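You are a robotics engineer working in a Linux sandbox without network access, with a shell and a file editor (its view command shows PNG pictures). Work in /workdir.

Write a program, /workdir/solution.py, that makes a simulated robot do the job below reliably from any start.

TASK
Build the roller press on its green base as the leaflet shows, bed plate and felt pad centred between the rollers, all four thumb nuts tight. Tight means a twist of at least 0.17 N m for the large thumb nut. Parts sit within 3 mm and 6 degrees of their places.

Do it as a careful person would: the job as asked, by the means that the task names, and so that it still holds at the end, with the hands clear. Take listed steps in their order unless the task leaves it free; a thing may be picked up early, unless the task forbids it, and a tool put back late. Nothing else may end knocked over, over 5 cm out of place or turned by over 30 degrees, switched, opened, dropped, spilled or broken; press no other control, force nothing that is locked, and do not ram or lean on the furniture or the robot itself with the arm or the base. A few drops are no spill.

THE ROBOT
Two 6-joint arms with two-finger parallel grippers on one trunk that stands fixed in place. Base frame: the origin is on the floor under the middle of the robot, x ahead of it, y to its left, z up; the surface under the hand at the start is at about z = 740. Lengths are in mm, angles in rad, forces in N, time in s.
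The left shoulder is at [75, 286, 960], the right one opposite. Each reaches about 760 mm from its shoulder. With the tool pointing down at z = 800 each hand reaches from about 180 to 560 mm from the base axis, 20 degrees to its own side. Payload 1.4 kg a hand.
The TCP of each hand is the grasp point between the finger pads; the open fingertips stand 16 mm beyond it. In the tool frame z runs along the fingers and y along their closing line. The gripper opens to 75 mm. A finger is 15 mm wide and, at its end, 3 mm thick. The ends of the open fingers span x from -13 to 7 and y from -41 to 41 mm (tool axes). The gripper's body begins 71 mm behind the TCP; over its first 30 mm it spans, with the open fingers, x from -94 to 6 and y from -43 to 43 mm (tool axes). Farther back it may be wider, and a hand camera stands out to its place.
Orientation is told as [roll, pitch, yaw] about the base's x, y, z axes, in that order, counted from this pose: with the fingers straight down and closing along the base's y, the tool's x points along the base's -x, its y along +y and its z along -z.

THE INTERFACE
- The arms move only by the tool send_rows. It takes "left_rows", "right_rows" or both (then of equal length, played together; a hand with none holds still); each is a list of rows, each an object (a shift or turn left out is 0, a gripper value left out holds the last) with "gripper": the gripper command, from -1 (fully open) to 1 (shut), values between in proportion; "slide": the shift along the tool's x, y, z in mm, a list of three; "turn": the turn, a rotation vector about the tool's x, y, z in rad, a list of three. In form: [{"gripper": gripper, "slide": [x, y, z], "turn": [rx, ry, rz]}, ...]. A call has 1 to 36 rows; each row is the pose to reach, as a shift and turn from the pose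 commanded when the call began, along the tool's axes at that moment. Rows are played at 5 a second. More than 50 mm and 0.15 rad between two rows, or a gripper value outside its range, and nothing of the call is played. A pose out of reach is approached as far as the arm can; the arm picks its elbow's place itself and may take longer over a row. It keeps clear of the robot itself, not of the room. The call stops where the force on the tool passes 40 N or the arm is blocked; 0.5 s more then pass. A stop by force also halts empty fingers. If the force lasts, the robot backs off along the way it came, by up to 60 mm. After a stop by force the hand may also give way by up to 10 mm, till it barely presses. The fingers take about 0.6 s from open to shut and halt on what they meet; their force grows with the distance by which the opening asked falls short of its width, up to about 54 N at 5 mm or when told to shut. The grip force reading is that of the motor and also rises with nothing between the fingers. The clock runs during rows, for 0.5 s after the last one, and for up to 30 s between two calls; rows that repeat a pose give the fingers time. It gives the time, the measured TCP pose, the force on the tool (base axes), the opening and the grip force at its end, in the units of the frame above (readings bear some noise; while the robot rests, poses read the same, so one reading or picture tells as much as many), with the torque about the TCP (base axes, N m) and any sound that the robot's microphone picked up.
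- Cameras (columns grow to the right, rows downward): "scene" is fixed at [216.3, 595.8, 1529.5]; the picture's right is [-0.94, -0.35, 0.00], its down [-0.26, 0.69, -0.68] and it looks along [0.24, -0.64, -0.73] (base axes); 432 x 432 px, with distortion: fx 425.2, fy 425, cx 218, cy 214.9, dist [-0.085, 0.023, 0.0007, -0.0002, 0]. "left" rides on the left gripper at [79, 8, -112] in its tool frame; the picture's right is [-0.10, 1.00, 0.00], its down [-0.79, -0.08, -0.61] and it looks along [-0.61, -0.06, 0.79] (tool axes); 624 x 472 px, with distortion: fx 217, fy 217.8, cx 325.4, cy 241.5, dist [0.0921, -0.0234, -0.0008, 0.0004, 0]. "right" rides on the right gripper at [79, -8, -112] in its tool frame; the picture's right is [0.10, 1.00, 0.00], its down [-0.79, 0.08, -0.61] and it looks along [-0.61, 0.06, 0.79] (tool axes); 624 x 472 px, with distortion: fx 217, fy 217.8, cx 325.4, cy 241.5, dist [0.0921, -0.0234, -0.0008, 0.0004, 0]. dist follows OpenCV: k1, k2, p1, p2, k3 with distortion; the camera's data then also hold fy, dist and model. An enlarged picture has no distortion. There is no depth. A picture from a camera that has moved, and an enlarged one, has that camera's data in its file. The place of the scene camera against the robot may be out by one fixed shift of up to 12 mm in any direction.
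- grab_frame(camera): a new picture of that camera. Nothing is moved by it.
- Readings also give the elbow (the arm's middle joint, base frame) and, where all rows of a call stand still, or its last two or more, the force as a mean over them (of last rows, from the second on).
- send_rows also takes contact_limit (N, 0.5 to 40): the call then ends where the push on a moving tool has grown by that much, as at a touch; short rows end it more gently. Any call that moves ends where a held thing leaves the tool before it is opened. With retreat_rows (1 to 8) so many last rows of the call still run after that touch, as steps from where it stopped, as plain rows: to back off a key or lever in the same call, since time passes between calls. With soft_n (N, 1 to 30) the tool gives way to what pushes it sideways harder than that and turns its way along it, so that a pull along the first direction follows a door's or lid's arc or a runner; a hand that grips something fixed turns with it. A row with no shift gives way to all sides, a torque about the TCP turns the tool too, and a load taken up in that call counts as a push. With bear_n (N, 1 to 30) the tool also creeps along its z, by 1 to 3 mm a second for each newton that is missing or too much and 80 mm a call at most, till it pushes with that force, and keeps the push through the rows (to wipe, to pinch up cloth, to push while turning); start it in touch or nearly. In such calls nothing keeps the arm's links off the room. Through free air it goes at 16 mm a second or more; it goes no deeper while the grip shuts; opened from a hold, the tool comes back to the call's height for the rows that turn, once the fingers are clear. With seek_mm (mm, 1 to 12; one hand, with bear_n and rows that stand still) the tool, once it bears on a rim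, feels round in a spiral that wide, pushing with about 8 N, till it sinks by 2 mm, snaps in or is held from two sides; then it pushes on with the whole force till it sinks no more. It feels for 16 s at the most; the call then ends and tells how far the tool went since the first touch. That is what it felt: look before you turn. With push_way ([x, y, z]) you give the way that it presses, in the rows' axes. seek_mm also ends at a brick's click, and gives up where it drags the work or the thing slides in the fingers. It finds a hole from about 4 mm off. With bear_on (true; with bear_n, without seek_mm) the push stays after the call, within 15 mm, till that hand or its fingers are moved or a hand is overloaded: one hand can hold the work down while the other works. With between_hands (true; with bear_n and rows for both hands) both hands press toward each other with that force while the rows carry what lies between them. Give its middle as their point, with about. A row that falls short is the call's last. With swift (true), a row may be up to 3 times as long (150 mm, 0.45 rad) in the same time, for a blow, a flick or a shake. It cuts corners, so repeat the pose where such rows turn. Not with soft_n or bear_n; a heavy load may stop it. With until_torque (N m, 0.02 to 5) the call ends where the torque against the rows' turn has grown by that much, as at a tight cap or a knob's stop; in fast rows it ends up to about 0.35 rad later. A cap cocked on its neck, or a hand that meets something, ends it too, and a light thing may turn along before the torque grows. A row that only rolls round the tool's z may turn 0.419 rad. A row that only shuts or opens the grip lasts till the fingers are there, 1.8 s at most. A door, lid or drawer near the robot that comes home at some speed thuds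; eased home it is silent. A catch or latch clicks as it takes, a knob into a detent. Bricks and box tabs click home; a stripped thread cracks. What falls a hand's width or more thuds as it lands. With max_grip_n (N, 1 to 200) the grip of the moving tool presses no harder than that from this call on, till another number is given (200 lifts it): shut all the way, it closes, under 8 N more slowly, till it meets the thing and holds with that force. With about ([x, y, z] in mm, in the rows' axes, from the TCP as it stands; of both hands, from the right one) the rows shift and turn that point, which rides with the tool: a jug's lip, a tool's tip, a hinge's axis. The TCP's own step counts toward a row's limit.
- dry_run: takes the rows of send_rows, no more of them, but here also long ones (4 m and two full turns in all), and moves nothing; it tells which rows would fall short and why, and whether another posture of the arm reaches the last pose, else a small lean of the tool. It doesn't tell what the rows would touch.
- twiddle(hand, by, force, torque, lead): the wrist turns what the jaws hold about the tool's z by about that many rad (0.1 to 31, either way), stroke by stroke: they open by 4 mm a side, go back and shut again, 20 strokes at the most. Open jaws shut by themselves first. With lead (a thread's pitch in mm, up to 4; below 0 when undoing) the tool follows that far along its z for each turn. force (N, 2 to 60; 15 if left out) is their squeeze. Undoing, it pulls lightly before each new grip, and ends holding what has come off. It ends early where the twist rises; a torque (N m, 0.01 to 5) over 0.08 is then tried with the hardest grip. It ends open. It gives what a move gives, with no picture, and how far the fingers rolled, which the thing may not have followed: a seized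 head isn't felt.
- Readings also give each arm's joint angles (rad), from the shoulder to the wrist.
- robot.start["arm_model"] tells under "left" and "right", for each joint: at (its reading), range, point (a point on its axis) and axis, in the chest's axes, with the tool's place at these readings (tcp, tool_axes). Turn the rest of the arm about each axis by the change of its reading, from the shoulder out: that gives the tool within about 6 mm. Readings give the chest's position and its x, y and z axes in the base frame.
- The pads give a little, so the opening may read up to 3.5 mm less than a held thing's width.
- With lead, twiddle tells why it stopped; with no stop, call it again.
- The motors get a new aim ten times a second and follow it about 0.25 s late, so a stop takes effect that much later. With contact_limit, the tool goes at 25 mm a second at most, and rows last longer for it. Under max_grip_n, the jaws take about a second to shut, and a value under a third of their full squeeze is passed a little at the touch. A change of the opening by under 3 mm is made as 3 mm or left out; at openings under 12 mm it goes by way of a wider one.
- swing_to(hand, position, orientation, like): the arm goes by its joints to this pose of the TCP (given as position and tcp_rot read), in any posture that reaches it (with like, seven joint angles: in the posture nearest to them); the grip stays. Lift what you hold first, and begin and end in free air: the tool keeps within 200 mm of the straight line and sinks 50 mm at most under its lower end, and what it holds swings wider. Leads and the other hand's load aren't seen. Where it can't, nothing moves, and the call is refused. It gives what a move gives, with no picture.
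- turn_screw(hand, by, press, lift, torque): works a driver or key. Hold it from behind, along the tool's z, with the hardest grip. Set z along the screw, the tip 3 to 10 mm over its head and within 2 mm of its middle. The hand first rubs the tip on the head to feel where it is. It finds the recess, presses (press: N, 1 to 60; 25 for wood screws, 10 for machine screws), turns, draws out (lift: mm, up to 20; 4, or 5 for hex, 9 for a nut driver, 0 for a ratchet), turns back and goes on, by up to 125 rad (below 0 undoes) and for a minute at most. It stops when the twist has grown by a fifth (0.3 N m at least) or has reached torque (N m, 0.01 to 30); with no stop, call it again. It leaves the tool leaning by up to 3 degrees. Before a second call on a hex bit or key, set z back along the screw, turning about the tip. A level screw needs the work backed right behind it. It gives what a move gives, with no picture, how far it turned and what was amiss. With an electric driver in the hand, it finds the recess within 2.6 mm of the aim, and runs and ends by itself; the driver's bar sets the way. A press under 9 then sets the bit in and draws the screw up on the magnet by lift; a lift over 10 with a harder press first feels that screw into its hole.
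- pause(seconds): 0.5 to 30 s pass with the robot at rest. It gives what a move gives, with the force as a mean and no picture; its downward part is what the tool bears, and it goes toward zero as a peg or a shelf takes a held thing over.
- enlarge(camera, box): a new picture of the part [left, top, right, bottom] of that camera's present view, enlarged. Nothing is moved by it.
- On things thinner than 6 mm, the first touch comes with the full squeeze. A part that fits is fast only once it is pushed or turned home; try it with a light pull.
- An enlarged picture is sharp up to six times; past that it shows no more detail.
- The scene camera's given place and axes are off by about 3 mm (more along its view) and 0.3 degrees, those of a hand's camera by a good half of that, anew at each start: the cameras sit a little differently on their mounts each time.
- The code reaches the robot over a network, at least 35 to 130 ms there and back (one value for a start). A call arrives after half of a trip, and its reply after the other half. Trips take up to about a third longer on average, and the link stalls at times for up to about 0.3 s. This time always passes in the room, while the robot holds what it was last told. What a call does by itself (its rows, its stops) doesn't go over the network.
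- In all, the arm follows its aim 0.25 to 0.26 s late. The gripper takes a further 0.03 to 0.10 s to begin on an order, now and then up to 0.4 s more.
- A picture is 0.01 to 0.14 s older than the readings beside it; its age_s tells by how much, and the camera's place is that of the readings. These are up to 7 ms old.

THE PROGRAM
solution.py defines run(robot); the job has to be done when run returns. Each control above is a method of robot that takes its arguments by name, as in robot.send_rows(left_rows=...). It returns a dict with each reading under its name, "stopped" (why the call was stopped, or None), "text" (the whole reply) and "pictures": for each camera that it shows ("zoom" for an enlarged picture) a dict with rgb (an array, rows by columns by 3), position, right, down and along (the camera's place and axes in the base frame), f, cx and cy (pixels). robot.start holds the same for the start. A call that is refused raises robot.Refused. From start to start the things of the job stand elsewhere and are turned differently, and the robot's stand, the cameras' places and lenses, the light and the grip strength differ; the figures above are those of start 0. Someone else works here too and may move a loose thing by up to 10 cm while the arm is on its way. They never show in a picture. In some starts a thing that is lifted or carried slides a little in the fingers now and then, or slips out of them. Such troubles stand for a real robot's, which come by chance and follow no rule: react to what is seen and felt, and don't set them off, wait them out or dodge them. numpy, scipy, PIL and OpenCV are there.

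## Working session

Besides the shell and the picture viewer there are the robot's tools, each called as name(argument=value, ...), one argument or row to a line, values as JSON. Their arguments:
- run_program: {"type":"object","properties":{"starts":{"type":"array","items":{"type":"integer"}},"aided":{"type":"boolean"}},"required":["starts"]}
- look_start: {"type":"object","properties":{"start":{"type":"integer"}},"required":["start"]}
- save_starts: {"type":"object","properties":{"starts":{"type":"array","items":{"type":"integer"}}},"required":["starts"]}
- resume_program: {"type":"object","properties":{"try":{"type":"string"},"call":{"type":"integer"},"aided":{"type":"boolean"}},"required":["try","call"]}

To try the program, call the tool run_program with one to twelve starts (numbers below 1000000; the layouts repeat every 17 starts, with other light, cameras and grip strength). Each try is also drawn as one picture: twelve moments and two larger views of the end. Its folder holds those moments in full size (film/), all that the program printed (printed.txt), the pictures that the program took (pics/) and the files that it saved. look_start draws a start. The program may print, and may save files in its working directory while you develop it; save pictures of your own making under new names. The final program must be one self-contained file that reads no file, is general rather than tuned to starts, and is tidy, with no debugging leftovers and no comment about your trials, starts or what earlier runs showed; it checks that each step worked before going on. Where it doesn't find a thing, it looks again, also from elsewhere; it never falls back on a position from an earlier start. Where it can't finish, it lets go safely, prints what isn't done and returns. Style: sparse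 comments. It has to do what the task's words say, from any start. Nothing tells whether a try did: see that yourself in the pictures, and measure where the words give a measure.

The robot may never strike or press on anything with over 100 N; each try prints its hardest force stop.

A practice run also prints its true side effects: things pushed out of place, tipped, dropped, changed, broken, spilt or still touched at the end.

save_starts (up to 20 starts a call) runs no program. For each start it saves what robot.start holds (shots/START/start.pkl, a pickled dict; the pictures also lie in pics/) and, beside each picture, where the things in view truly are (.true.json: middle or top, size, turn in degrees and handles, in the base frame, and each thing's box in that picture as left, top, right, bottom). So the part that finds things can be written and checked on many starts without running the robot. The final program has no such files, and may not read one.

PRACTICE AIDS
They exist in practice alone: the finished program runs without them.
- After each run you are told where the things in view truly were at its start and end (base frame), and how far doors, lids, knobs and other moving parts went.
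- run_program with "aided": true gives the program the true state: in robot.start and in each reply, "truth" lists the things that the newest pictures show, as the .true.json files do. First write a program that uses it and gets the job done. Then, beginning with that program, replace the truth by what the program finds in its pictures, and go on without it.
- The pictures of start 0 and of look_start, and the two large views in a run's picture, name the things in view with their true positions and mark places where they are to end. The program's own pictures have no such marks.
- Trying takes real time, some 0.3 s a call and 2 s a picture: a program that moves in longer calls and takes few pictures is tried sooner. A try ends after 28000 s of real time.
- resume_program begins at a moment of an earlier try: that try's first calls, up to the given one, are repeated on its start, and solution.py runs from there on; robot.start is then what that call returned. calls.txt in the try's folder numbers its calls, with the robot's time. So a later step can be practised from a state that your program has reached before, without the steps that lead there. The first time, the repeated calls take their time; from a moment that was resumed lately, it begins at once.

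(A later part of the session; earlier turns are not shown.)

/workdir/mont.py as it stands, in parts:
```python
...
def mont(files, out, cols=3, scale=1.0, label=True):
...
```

```bash
cd /workdir && for d in runs/055_*; do echo "== $d"; tail -n 6 $d/printed.txt; done; cat mont.py
```

```text
== runs/055_start2040
Trying again: the fingers missed the black saddle.
Trying again: the white spacer is not where it was.
Trying again: the white spacer lay awkwardly.
Trying again: the large thumb nut slipped out of the fingers.
The press is built. Twist at the nuts: 0.55 0.59 0.49 0.52 N m.
== runs/055_start2041
Trying again: the black saddle slipped out of the fingers.
Trying again: the press bed plate is not where it was.
Trying again: the fingers missed the white spacer.
The press is built. Twist at the nuts: 0.60 0.55 0.53 0.51 N m.
== runs/055_start2042
Trying again: the large thumb nut is not where it was.
The press is built. Twist at the nuts: 0.57 0.59 0.61 0.56 N m.
== runs/055_start2046
Trying again: the white spacer does not go to its seat.
Trying again: the brass saddle is not where it was.
Trying again: the red bar lay awkwardly.
The press is built. Twist at the nuts: 0.52 0.50 0.60 0.54 N m.
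== runs/055_start2047
Trying again: the white spacer is not where it was.
Trying again: the brass saddle does not go to its seat.
Trying again: the brass saddle slipped out of the fingers.
The press is built. Twist at the nuts: 0.51 0.53 0.56 0.52 N m.
== runs/055_start2048
Trying again: the red bar lay awkwardly.
Trying again: the large thumb nut is not where it was.
The press is built. Twist at the nuts: 0.58 0.52 0.49 0.61 N m.
== runs/055_start2049
Trying again: the left arm did not get there: a pose was out of reach.
Trying again: the black saddle lay awkwardly.
Trying again: the red bar slipped out of the fingers.
Trying again: the red bar lay awkwardly.
Trying again: the red bar is not where it was.
The press is built. Twist at the nuts: 0.55 0.56 0.58 0.50 N m.
== runs/055_start2050
Trying again: the press bed plate is not where it was.
Trying again: the white spacer lay awkwardly.
Trying again: row 2 steps farther than a row can; nothing moved.
Trying again: the red bar lay awkwardly.
The press is built. Twist at the nuts: 0.50 0.48 0.57 0.55 N m.
== runs/055_start2051
Trying again: the white spacer lay awkwardly.
Trying again: the white spacer lay awkwardly.
Trying again: the white spacer lay awkwardly.
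Trying again: the brass saddle is not where it was.
Trying again: the large thumb nut does not go to its seat.
The press is built. Twist at the nuts: 0.54 0.50 0.57 0.53 N m.
== runs/055_start2052
Trying again: the large thumb nut is not where it was.
Trying again: the red bar slipped out of the fingers.
Trying again: the red bar does not go to its seat.
The press is built. Twist at the nuts: 0.54 0.54 0.49 0.51 N m.
== runs/055_start2053
Trying again: the brass saddle slipped out of the fingers.
Trying again: the red bar lay awkwardly.
Trying again: the red bar slipped out of the fingers.
The press is built. Twist at the nuts: 0.54 0.58 0.52 0.59 N m.
== runs/055_start2056
The press is built. Twist at the nuts: 0.51 0.56 0.55 0.48 N m.
import sys, cv2, numpy as np
def mont(files, out, cols=3, scale=1.0, label=True):
    ims=[cv2.imread(f) if isinstance(f,str) else f for f in files]
    h=max(i.shape[0] for i in ims); w=max(i.shape[1] for i in ims)
    rows=(len(ims)+cols-1)//cols
    M=np.zeros((rows*h,cols*w,3),np.uint8)
    for k,i in enumerate(ims):
        r,c=divmod(k,cols); M[r*h:r*h+i.shape[0],c*w:c*w+i.shape[1]]=i
        if label and isinstance(files[k],str):
            cv2.putText(M,'/'.join(files[k].split('/')[-3::2]),(c*w+3,r*h+14),0,0.45,(0,255,255),1)
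    if scale!=1: M=cv2.resize(M,None,fx=scale,fy=scale,interpolation=cv2.INTER_AREA if scale<1 else cv2.INTER_CUBIC)
    cv2.imwrite(out,M)
if __name__=='__main__':
    out=sys.argv[1]; cols=int(sys.argv[2]); scale=float(sys.argv[3])
    mont(sys.argv[4:],out,cols,scale)
```

View /workdir/runs/055_start2041/film.png

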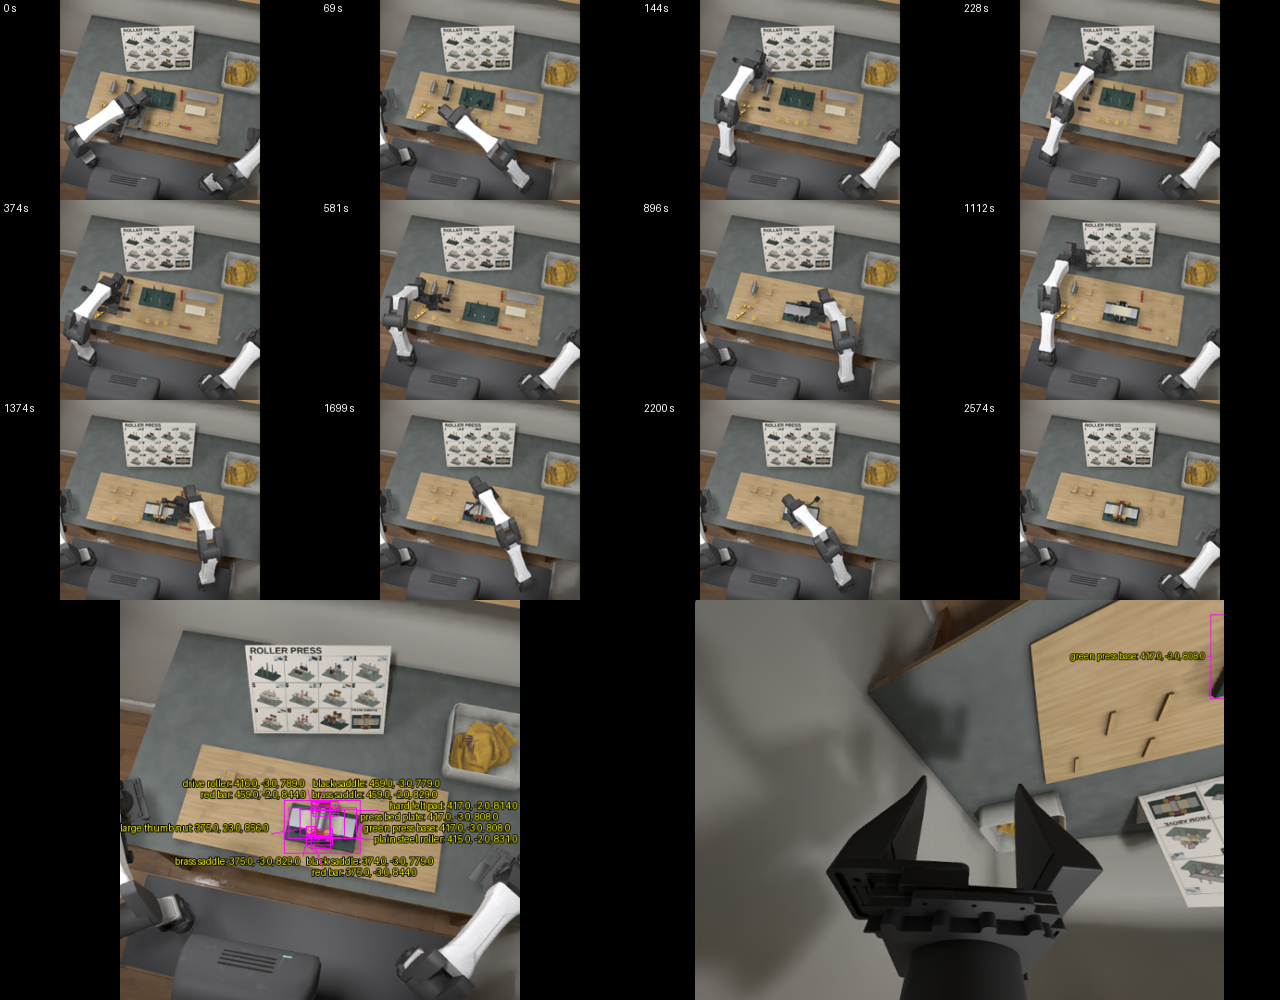

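```bash
cd /workdir && python -c "
import cv2
print(cv2.imread('runs/055_start2041/film.png').shape)"; for d in runs/055_*; do echo $d $(ls $d/pics/*.png | tail -n 4); done
```

```text
(1000, 1280, 3)
runs/055_start2040 runs/055_start2040/pics/919_zoom.png runs/055_start2040/pics/920_zoom.png runs/055_start2040/pics/928_zoom.png runs/055_start2040/pics/930_zoom.png
runs/055_start2041 runs/055_start2041/pics/955_zoom.png runs/055_start2041/pics/956_zoom.png runs/055_start2041/pics/964_zoom.png runs/055_start2041/pics/966_zoom.png
runs/055_start2042 runs/055_start2042/pics/965_zoom.png runs/055_start2042/pics/966_zoom.png runs/055_start2042/pics/978_zoom.png runs/055_start2042/pics/981_zoom.png
runs/055_start2046 runs/055_start2046/pics/951_zoom.png runs/055_start2046/pics/952_zoom.png runs/055_start2046/pics/958_zoom.png runs/055_start2046/pics/960_zoom.png
runs/055_start2047 runs/055_start2047/pics/976_zoom.png runs/055_start2047/pics/977_zoom.png runs/055_start2047/pics/985_zoom.png runs/055_start2047/pics/987_zoom.png
runs/055_start2048 runs/055_start2048/pics/980_zoom.png runs/055_start2048/pics/988_zoom.png runs/055_start2048/pics/991_zoom.png runs/055_start2048/pics/992_zoom.png
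runs/055_start2049 runs/055_start2049/pics/974_zoom.png runs/055_start2049/pics/975_zoom.png runs/055_start2049/pics/981_zoom.png runs/055_start2049/pics/983_zoom.png
runs/055_start2050 runs/055_start2050/pics/965_zoom.png runs/055_start2050/pics/966_zoom.png runs/055_start2050/pics/980_zoom.png runs/055_start2050/pics/982_zoom.png
runs/055_start2051 runs/055_start2051/pics/920_zoom.png runs/055_start2051/pics/922_zoom.png runs/055_start2051/pics/993_zoom.png runs/055_start2051/pics/999_zoom.png
runs/055_start2052 runs/055_start2052/pics/976_zoom.png runs/055_start2052/pics/980_zoom.png runs/055_start2052/pics/981_zoom.png runs/055_start2052/pics/999_zoom.png
runs/055_start2053 runs/055_start2053/pics/989_zoom.png runs/055_start2053/pics/990_zoom.png runs/055_start2053/pics/997_zoom.png runs/055_start2053/pics/999_zoom.png
runs/055_start2056 runs/055_start2056/pics/969_zoom.png runs/055_start2056/pics/970_zoom.png runs/055_start2056/pics/978_zoom.png runs/055_start2056/pics/980_zoom.png
```

```bash
cd /workdir && python - <<'E'
import glob,os,cv2,json
from mont import mont
last=[];ends=[]
for d in sorted(glob.glob('runs/055_*')):
    f=sorted(glob.glob(d+'/pics/*.png'),key=lambda p:int(os.path.basename(p).split('_')[0]))
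    print(d,[os.path.basename(x) for x in f[-4:]],cv2.imread(f[-1]).shape)
    last.append(f[-1]); ends.append(sorted(glob.glob(d+'/film/11_*.png'))[0])
mont(last,'tmp/C_last.png',4,0.7)
mont(ends,'tmp/C_ends.png',4,1.0)
E
```

```text
runs/055_start2040 ['1214_zoom.png', '1234_zoom.png', '1254_zoom.png', '1270_zoom.png'] (471, 624, 3)
runs/055_start2041 ['1395_zoom.png', '1409_zoom.png', '1411_zoom.png', '1436_zoom.png'] (471, 624, 3)
runs/055_start2042 ['1067_zoom.png', '1092_zoom.png', '1115_zoom.png', '1133_zoom.png'] (471, 624, 3)
runs/055_start2046 ['1210_zoom.png', '1224_zoom.png', '1246_zoom.png', '1264_zoom.png'] (471, 624, 3)
runs/055_start2047 ['1166_zoom.png', '1195_zoom.png', '1221_zoom.png', '1239_zoom.png'] (471, 624, 3)
runs/055_start2048 ['1099_zoom.png', '1117_zoom.png', '1138_zoom.png', '1159_zoom.png'] (471, 624, 3)
runs/055_start2049 ['1159_zoom.png', '1176_zoom.png', '1196_zoom.png', '1209_zoom.png'] (471, 624, 3)
runs/055_start2050 ['1320_zoom.png', '1335_zoom.png', '1350_zoom.png', '1364_zoom.png'] (471, 624, 3)
runs/055_start2051 ['1268_zoom.png', '1294_zoom.png', '1318_zoom.png', '1335_zoom.png'] (471, 624, 3)
runs/055_start2052 ['1367_zoom.png', '1388_zoom.png', '1402_zoom.png', '1424_zoom.png'] (471, 624, 3)
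runs/055_start2053 ['1080_zoom.png', '1104_zoom.png', '1125_zoom.png', '1146_zoom.png'] (471, 624, 3)
runs/055_start2056 ['1330_zoom.png', '1351_zoom.png', '1378_zoom.png', '1397_zoom.png'] (471, 624, 3)
```

View /workdir/tmp/C_last.png

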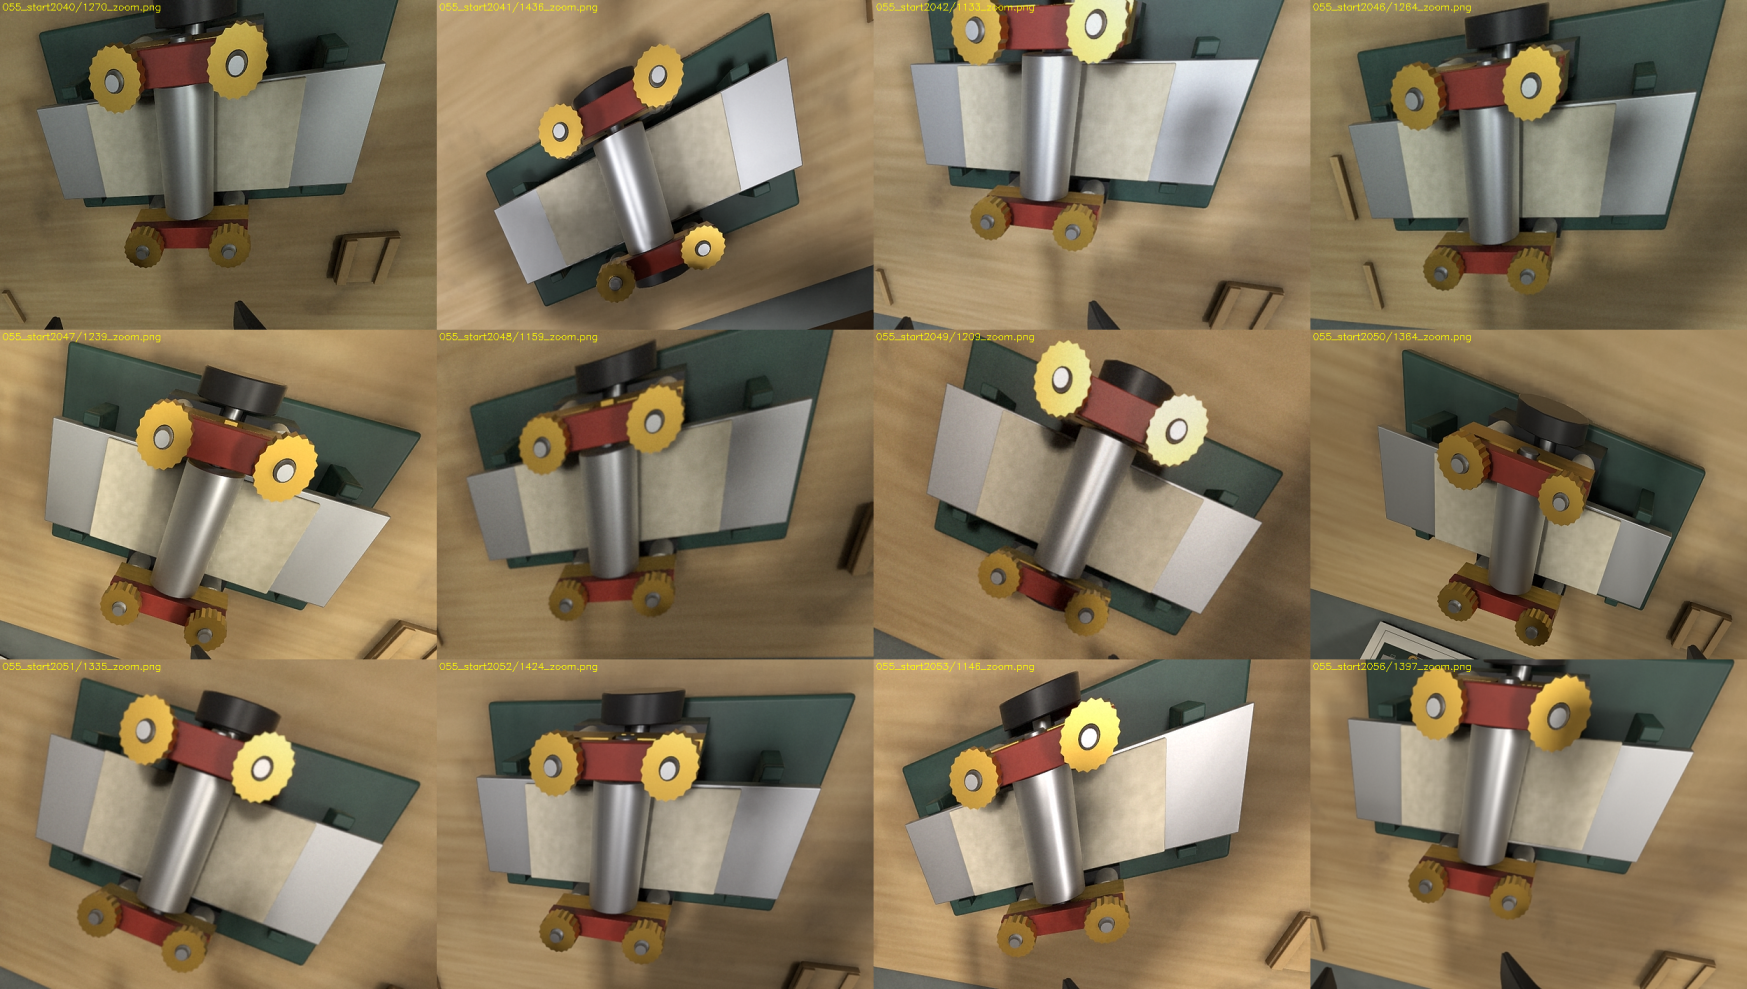

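View /workdir/tmp/C_ends.png

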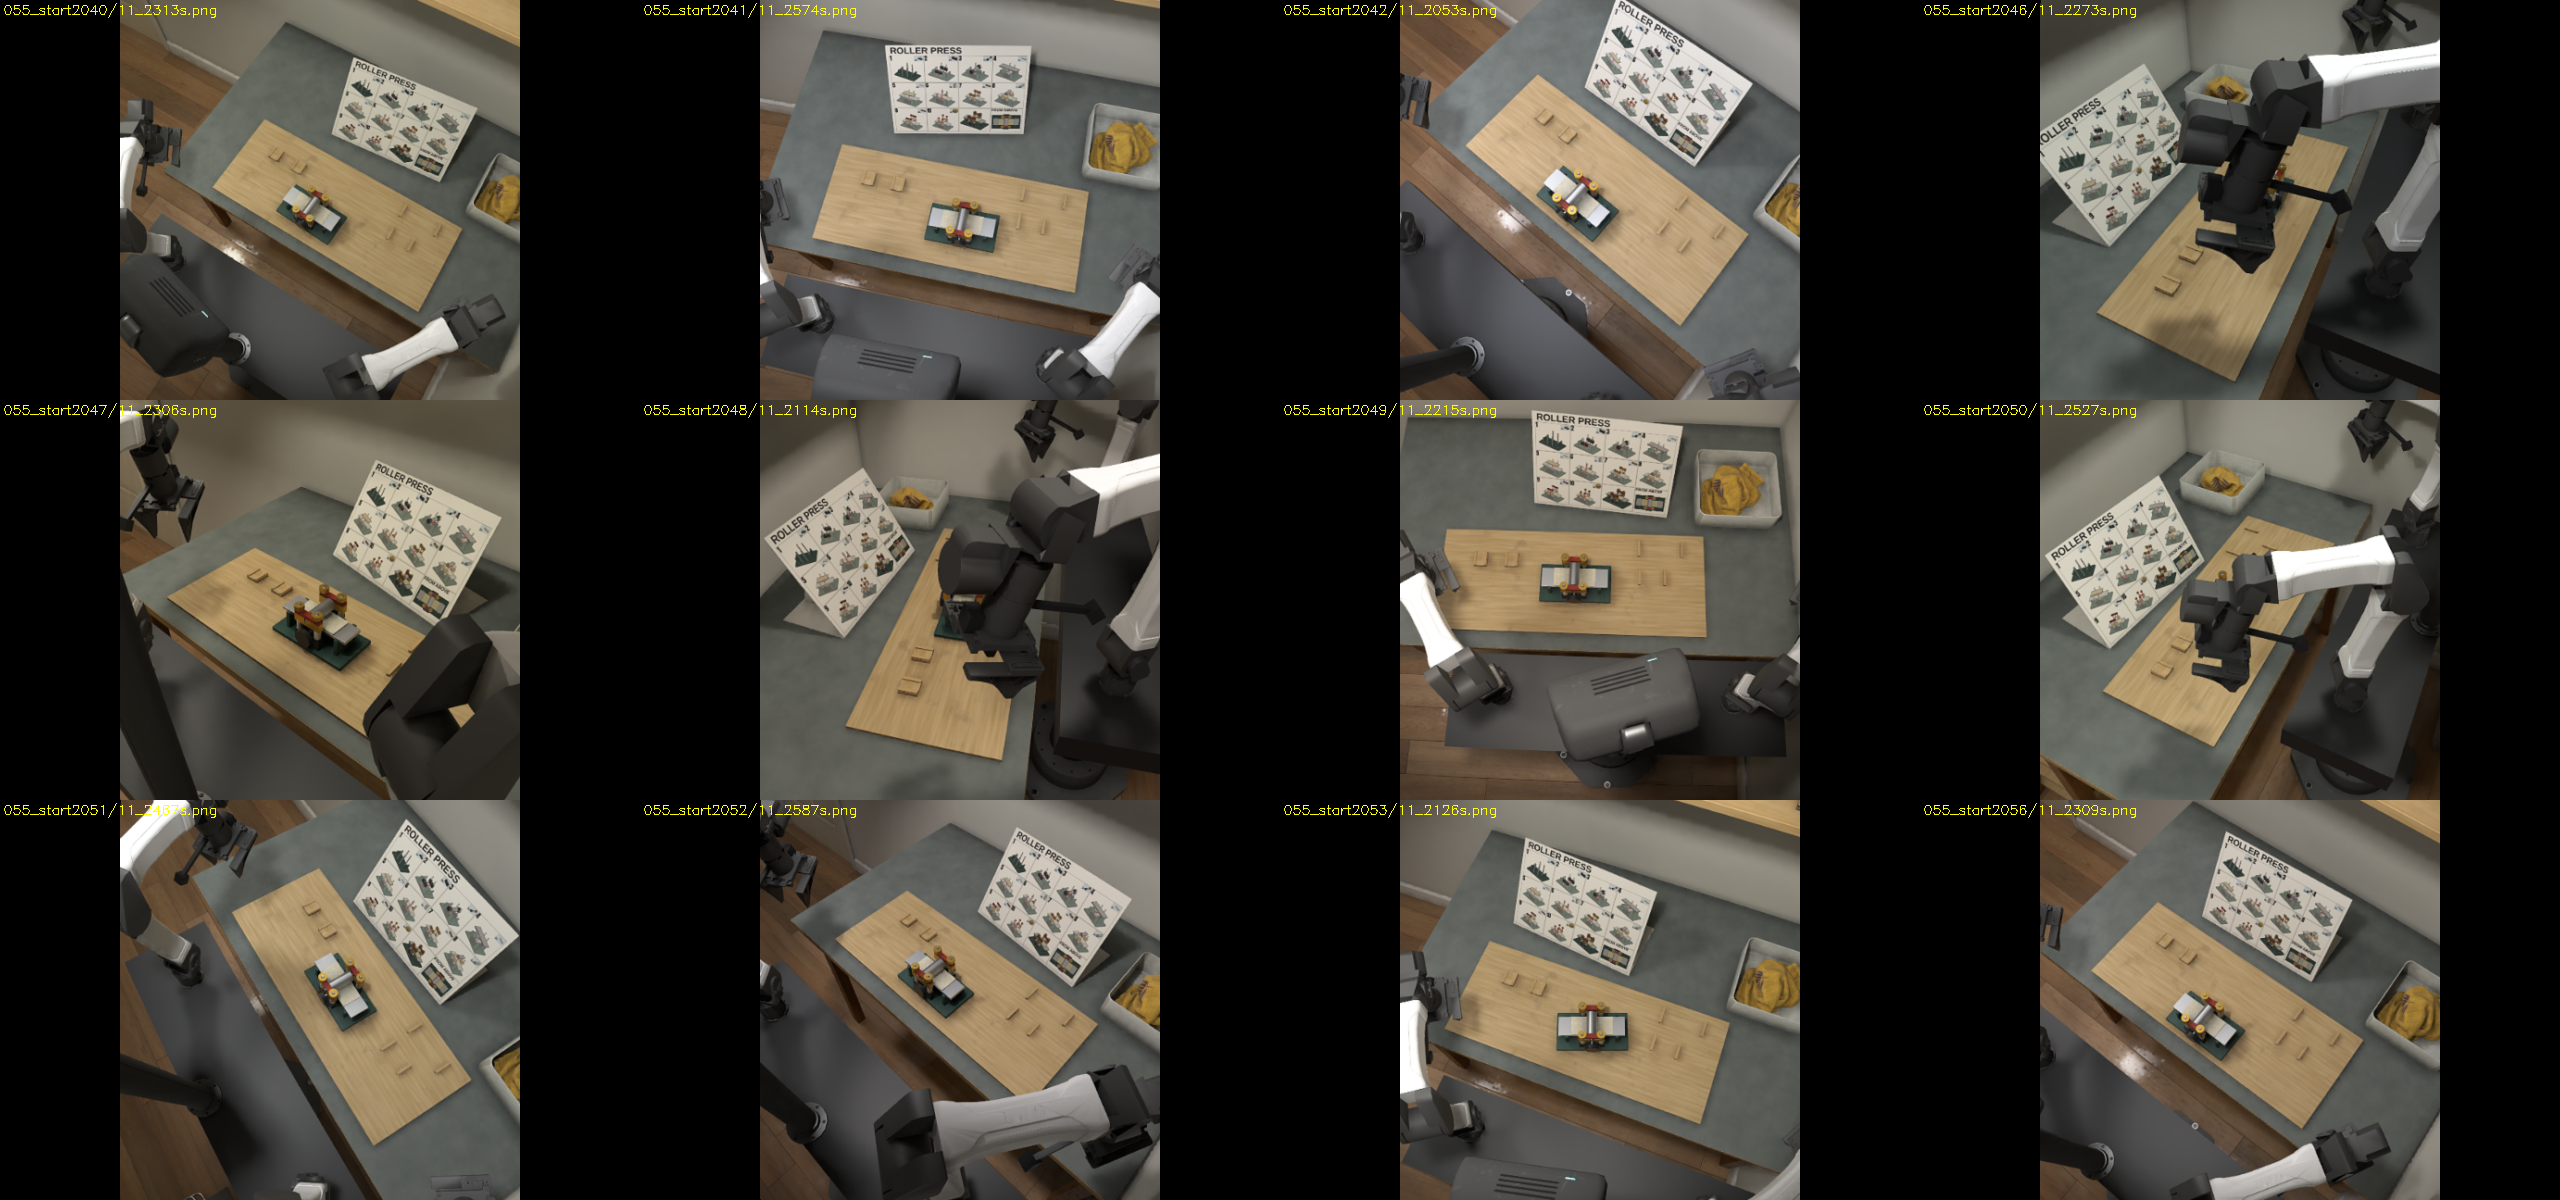

